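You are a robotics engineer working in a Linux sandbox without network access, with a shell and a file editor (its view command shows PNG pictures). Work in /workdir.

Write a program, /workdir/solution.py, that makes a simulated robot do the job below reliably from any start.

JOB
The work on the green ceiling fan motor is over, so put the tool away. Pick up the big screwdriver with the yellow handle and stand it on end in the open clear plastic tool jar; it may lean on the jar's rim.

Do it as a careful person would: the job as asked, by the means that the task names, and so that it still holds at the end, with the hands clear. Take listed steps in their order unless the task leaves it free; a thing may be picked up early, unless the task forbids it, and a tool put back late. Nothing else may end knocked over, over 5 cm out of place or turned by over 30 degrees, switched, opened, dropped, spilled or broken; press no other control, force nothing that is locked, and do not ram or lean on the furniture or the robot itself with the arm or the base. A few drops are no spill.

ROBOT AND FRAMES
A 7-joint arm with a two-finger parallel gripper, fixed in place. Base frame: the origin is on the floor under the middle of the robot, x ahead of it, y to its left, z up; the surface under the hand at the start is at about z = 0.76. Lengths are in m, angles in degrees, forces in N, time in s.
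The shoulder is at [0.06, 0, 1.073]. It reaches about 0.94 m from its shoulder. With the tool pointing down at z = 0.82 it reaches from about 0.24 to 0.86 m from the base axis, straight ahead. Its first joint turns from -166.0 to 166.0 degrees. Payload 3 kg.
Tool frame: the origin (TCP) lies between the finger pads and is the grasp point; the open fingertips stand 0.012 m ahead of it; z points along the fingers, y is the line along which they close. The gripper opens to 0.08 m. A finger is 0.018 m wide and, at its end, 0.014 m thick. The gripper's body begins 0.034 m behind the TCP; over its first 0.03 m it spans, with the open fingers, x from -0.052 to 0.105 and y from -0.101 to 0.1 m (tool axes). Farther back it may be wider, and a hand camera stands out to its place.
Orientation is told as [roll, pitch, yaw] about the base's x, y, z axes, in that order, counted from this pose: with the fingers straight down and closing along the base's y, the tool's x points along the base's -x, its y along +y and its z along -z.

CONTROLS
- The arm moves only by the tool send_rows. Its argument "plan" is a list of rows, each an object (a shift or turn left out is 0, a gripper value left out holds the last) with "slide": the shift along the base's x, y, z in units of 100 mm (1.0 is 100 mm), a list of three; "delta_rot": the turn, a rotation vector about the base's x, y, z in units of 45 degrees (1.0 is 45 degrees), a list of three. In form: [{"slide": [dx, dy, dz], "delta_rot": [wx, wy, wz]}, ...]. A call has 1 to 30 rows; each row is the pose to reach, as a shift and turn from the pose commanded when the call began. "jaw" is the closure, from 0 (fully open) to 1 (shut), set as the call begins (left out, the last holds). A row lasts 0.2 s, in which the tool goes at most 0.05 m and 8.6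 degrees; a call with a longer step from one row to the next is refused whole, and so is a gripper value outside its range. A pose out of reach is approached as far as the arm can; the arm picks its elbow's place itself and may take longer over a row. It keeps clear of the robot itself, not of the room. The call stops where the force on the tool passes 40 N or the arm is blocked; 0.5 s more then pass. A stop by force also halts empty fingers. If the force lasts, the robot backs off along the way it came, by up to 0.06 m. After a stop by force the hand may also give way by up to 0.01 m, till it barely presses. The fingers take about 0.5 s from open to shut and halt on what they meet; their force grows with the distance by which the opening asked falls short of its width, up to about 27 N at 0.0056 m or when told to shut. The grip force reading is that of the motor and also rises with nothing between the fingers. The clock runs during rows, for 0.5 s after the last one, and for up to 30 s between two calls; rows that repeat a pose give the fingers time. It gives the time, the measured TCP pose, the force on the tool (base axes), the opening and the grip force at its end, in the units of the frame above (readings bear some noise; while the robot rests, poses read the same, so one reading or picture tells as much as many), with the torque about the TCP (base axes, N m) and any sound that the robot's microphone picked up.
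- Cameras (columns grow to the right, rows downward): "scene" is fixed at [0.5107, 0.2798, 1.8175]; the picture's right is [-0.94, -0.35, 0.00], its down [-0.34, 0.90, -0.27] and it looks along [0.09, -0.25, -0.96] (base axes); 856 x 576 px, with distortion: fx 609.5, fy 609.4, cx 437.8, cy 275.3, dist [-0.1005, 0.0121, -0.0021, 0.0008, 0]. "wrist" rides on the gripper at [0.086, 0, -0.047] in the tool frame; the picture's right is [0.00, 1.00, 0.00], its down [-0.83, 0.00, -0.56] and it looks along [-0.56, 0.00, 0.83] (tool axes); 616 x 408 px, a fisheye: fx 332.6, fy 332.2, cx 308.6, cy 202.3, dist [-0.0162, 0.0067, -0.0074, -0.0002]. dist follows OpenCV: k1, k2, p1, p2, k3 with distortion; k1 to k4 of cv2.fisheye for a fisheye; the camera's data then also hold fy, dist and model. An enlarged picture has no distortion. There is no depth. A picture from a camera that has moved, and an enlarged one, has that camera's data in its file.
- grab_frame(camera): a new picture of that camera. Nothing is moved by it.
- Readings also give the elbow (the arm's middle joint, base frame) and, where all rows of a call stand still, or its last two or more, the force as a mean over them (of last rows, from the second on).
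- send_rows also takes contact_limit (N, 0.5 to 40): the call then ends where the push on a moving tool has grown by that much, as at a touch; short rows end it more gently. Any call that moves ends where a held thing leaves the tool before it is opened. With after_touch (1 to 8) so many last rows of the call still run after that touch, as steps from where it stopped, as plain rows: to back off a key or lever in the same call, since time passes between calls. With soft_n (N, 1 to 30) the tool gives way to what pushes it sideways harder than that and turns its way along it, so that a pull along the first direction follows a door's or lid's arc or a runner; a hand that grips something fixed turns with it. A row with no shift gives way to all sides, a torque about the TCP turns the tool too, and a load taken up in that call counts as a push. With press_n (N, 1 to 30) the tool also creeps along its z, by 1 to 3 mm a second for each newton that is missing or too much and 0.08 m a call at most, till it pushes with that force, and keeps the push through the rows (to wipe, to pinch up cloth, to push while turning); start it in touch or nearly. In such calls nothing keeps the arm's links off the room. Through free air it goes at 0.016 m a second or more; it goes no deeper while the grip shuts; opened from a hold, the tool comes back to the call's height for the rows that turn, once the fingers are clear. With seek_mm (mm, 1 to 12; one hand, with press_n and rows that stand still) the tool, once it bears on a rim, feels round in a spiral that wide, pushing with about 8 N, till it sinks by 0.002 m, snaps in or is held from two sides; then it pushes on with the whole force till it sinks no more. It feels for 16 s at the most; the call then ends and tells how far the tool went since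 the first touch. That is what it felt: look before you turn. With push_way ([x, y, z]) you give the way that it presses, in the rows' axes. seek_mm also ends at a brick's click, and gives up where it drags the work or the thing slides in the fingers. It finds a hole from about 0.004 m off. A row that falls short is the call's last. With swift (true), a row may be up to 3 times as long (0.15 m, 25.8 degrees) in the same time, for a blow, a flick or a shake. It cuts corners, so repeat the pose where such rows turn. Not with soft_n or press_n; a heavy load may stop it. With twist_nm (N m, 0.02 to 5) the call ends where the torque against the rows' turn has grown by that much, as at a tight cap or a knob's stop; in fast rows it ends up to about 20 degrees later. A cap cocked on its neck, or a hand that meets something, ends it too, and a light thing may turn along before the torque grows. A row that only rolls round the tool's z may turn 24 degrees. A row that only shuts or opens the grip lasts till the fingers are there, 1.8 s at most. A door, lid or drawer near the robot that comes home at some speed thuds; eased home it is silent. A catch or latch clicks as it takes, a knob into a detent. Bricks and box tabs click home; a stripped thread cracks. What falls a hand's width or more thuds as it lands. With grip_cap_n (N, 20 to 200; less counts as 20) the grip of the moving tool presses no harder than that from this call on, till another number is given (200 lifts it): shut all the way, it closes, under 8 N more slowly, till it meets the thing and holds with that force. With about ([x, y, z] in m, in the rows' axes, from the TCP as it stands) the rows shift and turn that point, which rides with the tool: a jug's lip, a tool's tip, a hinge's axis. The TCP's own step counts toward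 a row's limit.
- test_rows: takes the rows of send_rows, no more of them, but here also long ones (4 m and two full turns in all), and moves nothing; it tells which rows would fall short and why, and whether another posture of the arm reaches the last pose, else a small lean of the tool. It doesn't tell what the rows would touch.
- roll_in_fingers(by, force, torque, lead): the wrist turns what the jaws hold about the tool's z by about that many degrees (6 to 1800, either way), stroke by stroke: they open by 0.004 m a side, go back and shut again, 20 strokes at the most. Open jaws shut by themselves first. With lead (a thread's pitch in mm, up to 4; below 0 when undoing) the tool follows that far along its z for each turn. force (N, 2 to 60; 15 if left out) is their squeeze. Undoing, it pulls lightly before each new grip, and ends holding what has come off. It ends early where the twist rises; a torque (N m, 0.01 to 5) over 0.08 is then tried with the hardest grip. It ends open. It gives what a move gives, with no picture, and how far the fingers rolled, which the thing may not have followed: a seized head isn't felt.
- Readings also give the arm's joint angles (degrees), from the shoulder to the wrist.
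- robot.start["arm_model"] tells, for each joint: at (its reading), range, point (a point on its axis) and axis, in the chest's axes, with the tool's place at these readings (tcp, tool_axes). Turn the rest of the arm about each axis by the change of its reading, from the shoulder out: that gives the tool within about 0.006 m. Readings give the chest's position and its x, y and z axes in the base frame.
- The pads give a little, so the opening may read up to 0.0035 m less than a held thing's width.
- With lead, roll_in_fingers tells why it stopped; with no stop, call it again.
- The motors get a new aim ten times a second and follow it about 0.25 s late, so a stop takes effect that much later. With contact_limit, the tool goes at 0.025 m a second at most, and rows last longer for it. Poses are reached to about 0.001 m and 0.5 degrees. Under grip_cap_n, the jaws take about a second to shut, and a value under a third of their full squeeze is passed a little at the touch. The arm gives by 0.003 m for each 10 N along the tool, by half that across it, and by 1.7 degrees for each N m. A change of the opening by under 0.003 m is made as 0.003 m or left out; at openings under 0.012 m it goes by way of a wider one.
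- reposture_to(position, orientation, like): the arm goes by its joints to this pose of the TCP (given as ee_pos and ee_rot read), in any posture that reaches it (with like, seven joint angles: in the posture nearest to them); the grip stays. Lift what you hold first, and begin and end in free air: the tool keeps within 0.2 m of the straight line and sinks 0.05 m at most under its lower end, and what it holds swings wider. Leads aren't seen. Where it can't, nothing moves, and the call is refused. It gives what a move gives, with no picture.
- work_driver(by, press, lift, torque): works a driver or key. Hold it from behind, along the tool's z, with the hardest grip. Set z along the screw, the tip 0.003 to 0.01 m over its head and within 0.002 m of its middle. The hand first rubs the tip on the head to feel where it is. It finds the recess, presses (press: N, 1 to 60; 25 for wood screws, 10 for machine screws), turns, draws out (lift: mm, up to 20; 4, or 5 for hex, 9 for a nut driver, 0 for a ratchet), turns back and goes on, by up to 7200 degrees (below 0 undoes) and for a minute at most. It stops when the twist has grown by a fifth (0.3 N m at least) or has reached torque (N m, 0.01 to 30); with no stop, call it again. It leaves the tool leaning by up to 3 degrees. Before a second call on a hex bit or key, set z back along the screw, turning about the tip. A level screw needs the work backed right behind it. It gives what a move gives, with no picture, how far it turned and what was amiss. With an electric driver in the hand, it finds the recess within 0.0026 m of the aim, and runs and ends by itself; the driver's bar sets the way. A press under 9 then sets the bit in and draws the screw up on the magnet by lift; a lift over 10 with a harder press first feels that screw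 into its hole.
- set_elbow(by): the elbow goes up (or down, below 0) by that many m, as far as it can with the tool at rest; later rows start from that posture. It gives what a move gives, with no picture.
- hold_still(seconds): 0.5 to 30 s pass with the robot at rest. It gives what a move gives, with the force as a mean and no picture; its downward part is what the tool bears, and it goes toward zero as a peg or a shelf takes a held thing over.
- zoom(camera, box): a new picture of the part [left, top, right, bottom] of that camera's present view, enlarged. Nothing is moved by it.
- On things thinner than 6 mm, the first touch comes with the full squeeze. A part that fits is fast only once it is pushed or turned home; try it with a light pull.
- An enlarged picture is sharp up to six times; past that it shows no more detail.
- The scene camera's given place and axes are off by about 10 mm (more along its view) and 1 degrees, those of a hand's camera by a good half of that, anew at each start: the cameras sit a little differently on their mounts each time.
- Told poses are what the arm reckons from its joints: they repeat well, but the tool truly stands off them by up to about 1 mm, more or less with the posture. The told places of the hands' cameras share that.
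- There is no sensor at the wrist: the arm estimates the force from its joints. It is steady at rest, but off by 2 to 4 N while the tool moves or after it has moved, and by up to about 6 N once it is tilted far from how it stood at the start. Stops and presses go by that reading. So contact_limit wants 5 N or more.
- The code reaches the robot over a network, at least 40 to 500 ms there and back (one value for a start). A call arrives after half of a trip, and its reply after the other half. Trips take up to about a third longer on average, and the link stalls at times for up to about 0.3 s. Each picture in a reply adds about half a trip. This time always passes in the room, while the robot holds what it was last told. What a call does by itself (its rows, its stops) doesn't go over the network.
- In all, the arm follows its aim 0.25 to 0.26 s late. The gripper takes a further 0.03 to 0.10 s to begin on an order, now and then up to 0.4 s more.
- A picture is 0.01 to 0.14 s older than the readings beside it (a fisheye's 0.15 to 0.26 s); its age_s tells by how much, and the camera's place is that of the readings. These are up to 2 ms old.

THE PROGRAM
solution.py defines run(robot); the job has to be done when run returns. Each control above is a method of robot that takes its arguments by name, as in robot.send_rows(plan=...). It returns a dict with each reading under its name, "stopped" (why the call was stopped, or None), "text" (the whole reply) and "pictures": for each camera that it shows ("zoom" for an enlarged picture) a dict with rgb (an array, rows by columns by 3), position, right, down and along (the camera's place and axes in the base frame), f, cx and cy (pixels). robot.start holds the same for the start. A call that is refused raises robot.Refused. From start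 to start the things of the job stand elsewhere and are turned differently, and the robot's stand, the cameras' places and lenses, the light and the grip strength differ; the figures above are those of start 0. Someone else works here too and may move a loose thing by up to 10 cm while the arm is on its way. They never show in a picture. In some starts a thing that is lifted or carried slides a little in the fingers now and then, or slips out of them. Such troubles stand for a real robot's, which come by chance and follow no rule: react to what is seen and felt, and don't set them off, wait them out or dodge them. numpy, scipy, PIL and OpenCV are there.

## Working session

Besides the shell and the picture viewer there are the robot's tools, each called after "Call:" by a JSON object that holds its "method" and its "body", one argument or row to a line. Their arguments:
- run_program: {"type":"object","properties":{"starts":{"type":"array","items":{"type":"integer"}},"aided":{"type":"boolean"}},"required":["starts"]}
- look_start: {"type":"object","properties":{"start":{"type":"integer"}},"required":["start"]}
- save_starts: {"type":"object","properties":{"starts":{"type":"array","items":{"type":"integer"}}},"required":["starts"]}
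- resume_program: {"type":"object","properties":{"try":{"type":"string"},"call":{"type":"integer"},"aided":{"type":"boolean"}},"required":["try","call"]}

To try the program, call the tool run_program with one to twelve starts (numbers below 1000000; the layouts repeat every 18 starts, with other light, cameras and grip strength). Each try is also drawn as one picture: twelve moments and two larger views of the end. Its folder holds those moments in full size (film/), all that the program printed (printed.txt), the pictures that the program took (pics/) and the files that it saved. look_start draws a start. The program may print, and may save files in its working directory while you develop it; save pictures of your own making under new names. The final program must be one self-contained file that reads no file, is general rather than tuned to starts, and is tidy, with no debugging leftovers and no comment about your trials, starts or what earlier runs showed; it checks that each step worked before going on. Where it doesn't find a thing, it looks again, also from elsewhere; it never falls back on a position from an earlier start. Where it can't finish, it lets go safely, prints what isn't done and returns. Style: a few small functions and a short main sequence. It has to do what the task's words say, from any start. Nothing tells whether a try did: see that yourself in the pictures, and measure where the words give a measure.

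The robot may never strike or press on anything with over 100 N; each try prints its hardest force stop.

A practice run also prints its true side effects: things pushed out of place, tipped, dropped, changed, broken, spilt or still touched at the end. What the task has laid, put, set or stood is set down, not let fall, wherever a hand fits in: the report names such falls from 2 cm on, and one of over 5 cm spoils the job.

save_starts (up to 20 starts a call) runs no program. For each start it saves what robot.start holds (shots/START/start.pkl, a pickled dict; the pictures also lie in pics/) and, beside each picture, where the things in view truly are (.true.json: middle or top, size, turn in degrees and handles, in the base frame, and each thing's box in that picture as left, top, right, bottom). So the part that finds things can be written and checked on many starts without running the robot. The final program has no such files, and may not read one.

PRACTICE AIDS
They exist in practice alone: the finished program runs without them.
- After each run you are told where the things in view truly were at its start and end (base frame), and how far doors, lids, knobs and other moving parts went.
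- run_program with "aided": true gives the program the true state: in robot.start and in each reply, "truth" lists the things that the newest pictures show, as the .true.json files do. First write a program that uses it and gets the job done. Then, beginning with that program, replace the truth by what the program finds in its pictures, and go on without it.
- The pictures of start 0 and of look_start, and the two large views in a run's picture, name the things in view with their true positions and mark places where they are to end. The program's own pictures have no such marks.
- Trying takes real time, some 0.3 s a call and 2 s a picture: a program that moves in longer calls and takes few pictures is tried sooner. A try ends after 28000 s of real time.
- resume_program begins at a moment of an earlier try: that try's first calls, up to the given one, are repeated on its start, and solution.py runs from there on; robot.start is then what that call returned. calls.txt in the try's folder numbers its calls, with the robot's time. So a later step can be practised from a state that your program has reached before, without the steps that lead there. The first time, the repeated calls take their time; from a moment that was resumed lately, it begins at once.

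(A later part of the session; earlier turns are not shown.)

View /workdir/runs/036_start217/film.png

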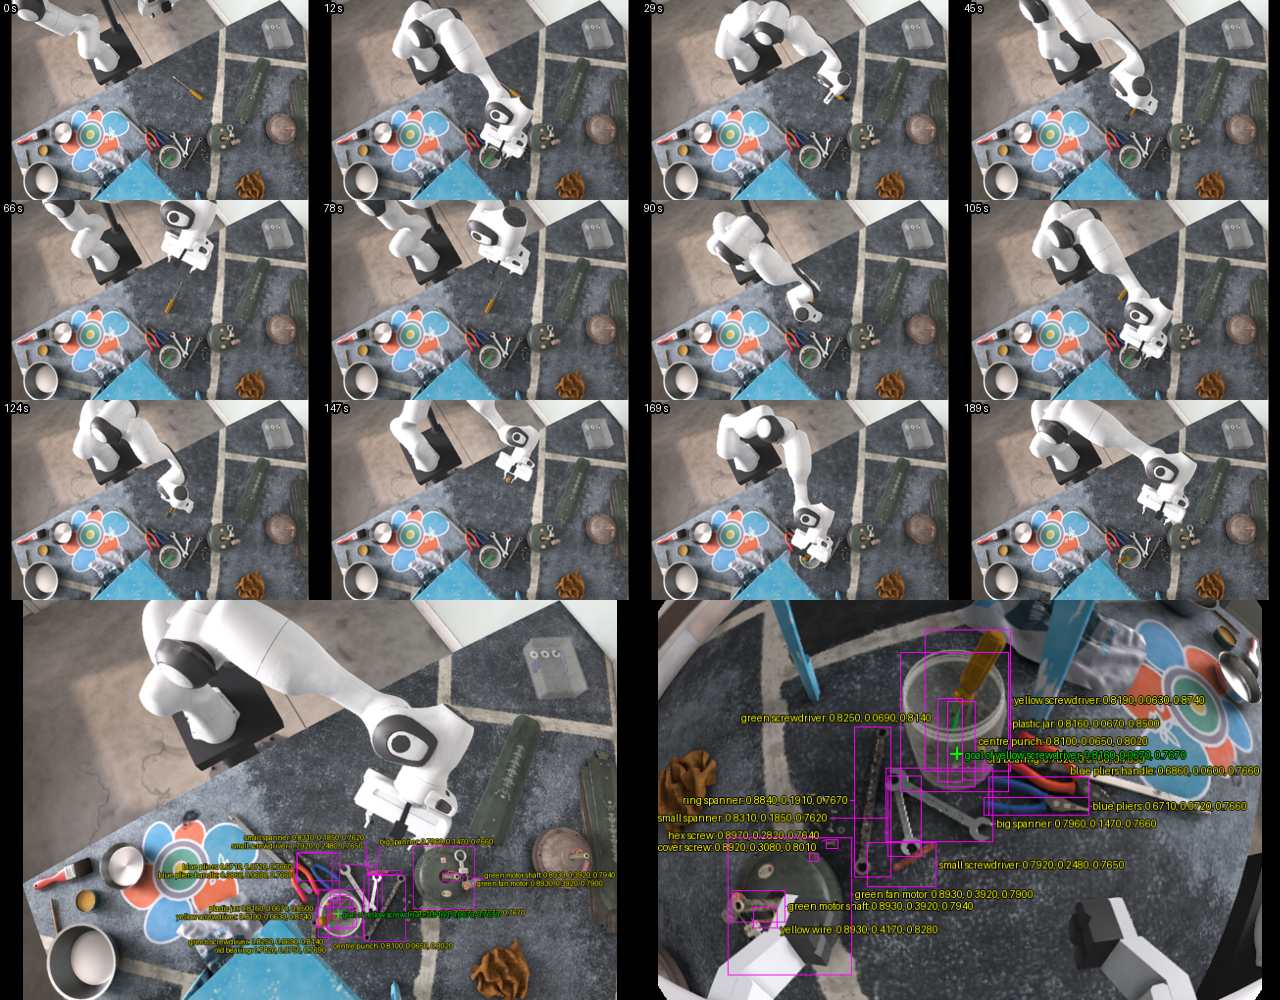

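```bash
cd /workdir && ls runs/036_start217/film runs/036_start217/pics | head -60; python3 - <<'E'
from PIL import Image, ImageDraw
import glob
ds=sorted(glob.glob('runs/035_start2*')+glob.glob('runs/036_start2*'))
W,H=260,280
sheet=Image.new('RGB',(W*6,H*3))
for i,d in enumerate(ds):
    p=sorted(f for f in glob.glob(d+'/pics/*wrist*.png'))[-1]
    im=Image.open(p).convert('RGB').crop((178,10,438,290))
    ImageDraw.Draw(im).text((4,4),d[-3:],fill=(255,255,0))
    sheet.paste(im,((i%6)*W,(i//6)*H))
sheet.save('dev/final_ends_sheet.png')
E
md5sum solution.py runs/036_start217/solution.py runs/035_start200/solution.py
```

```text
runs/036_start217/film:
00_0s.png
01_12s.png
02_29s.png
03_45s.png
04_66s.png
05_78s.png
06_90s.png
07_105s.png
08_124s.png
09_147s.png
10_169s.png
11_189s.png

runs/036_start217/pics:
000_scene.json
000_scene.png
000_wrist.json
000_wrist.png
001_scene.json
001_scene.png
005_wrist.json
005_wrist.png
009_wrist.json
009_wrist.png
010_zoom.json
010_zoom.png
012_scene.json
012_scene.png
013_wrist.json
013_wrist.png
016_wrist.json
016_wrist.png
019_wrist.json
019_wrist.png
034_wrist.json
034_wrist.png
037_wrist.json
037_wrist.png
040_wrist.json
040_wrist.png
046_zoom.json
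046_zoom.png
054_scene.json
054_scene.png
056_wrist.json
056_wrist.png
060_wrist.json
060_wrist.png
061_zoom.json
061_zoom.png
064_scene.json
064_scene.png
065_wrist.json
065_wrist.png
066_scene.json
066_scene.png
069_wrist.json
069_wrist.png
071_wrist.json
ae402ca52b87a33df8b4e345aa6ddf25  solution.py
ae402ca52b87a33df8b4e345aa6ddf25  runs/036_start217/solution.py
ae402ca52b87a33df8b4e345aa6ddf25  runs/035_start200/solution.py
```

View /workdir/dev/final_ends_sheet.png

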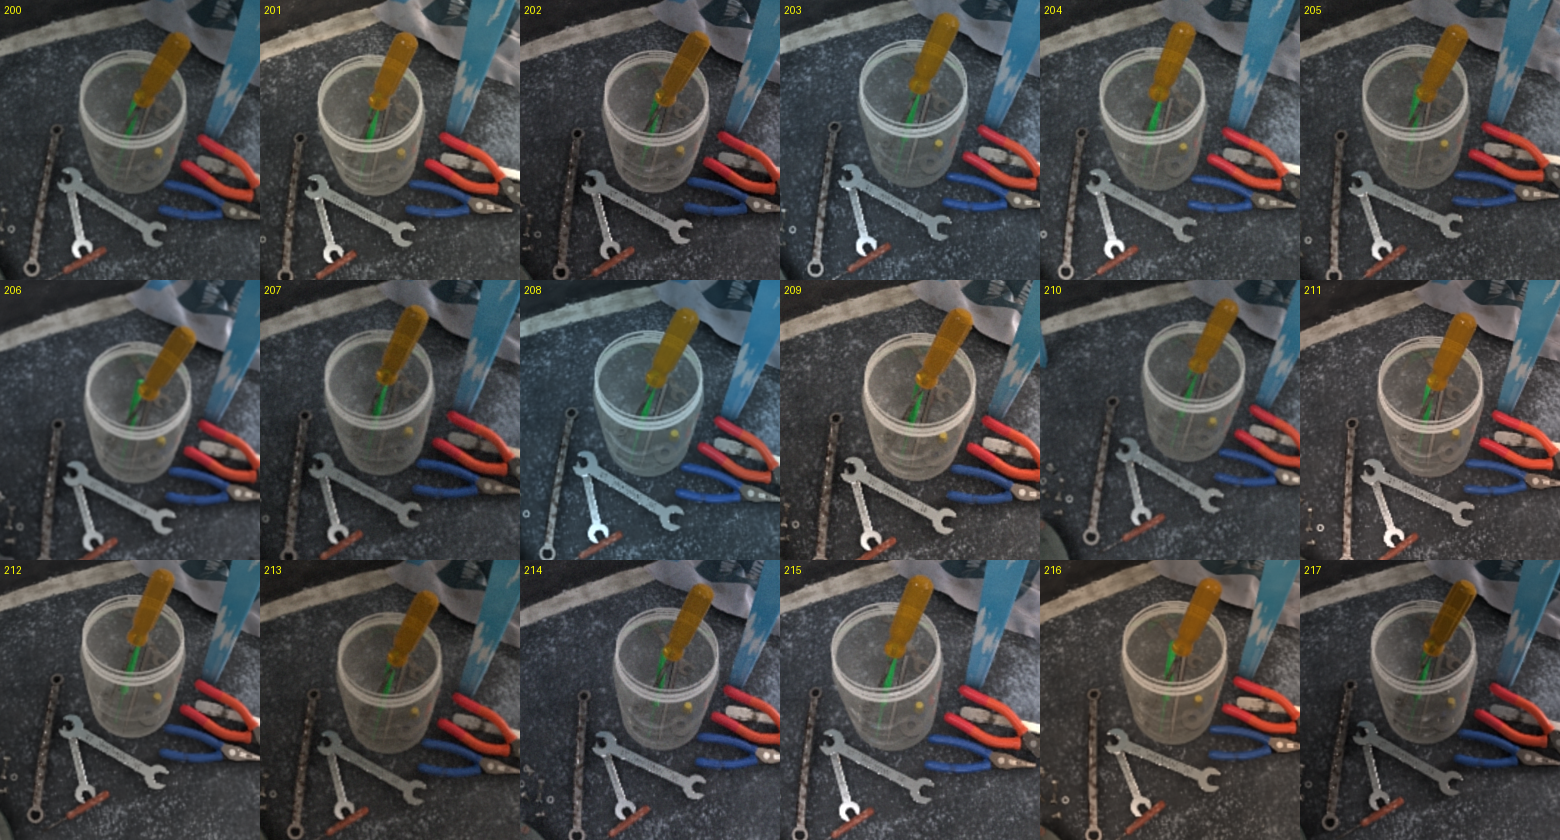

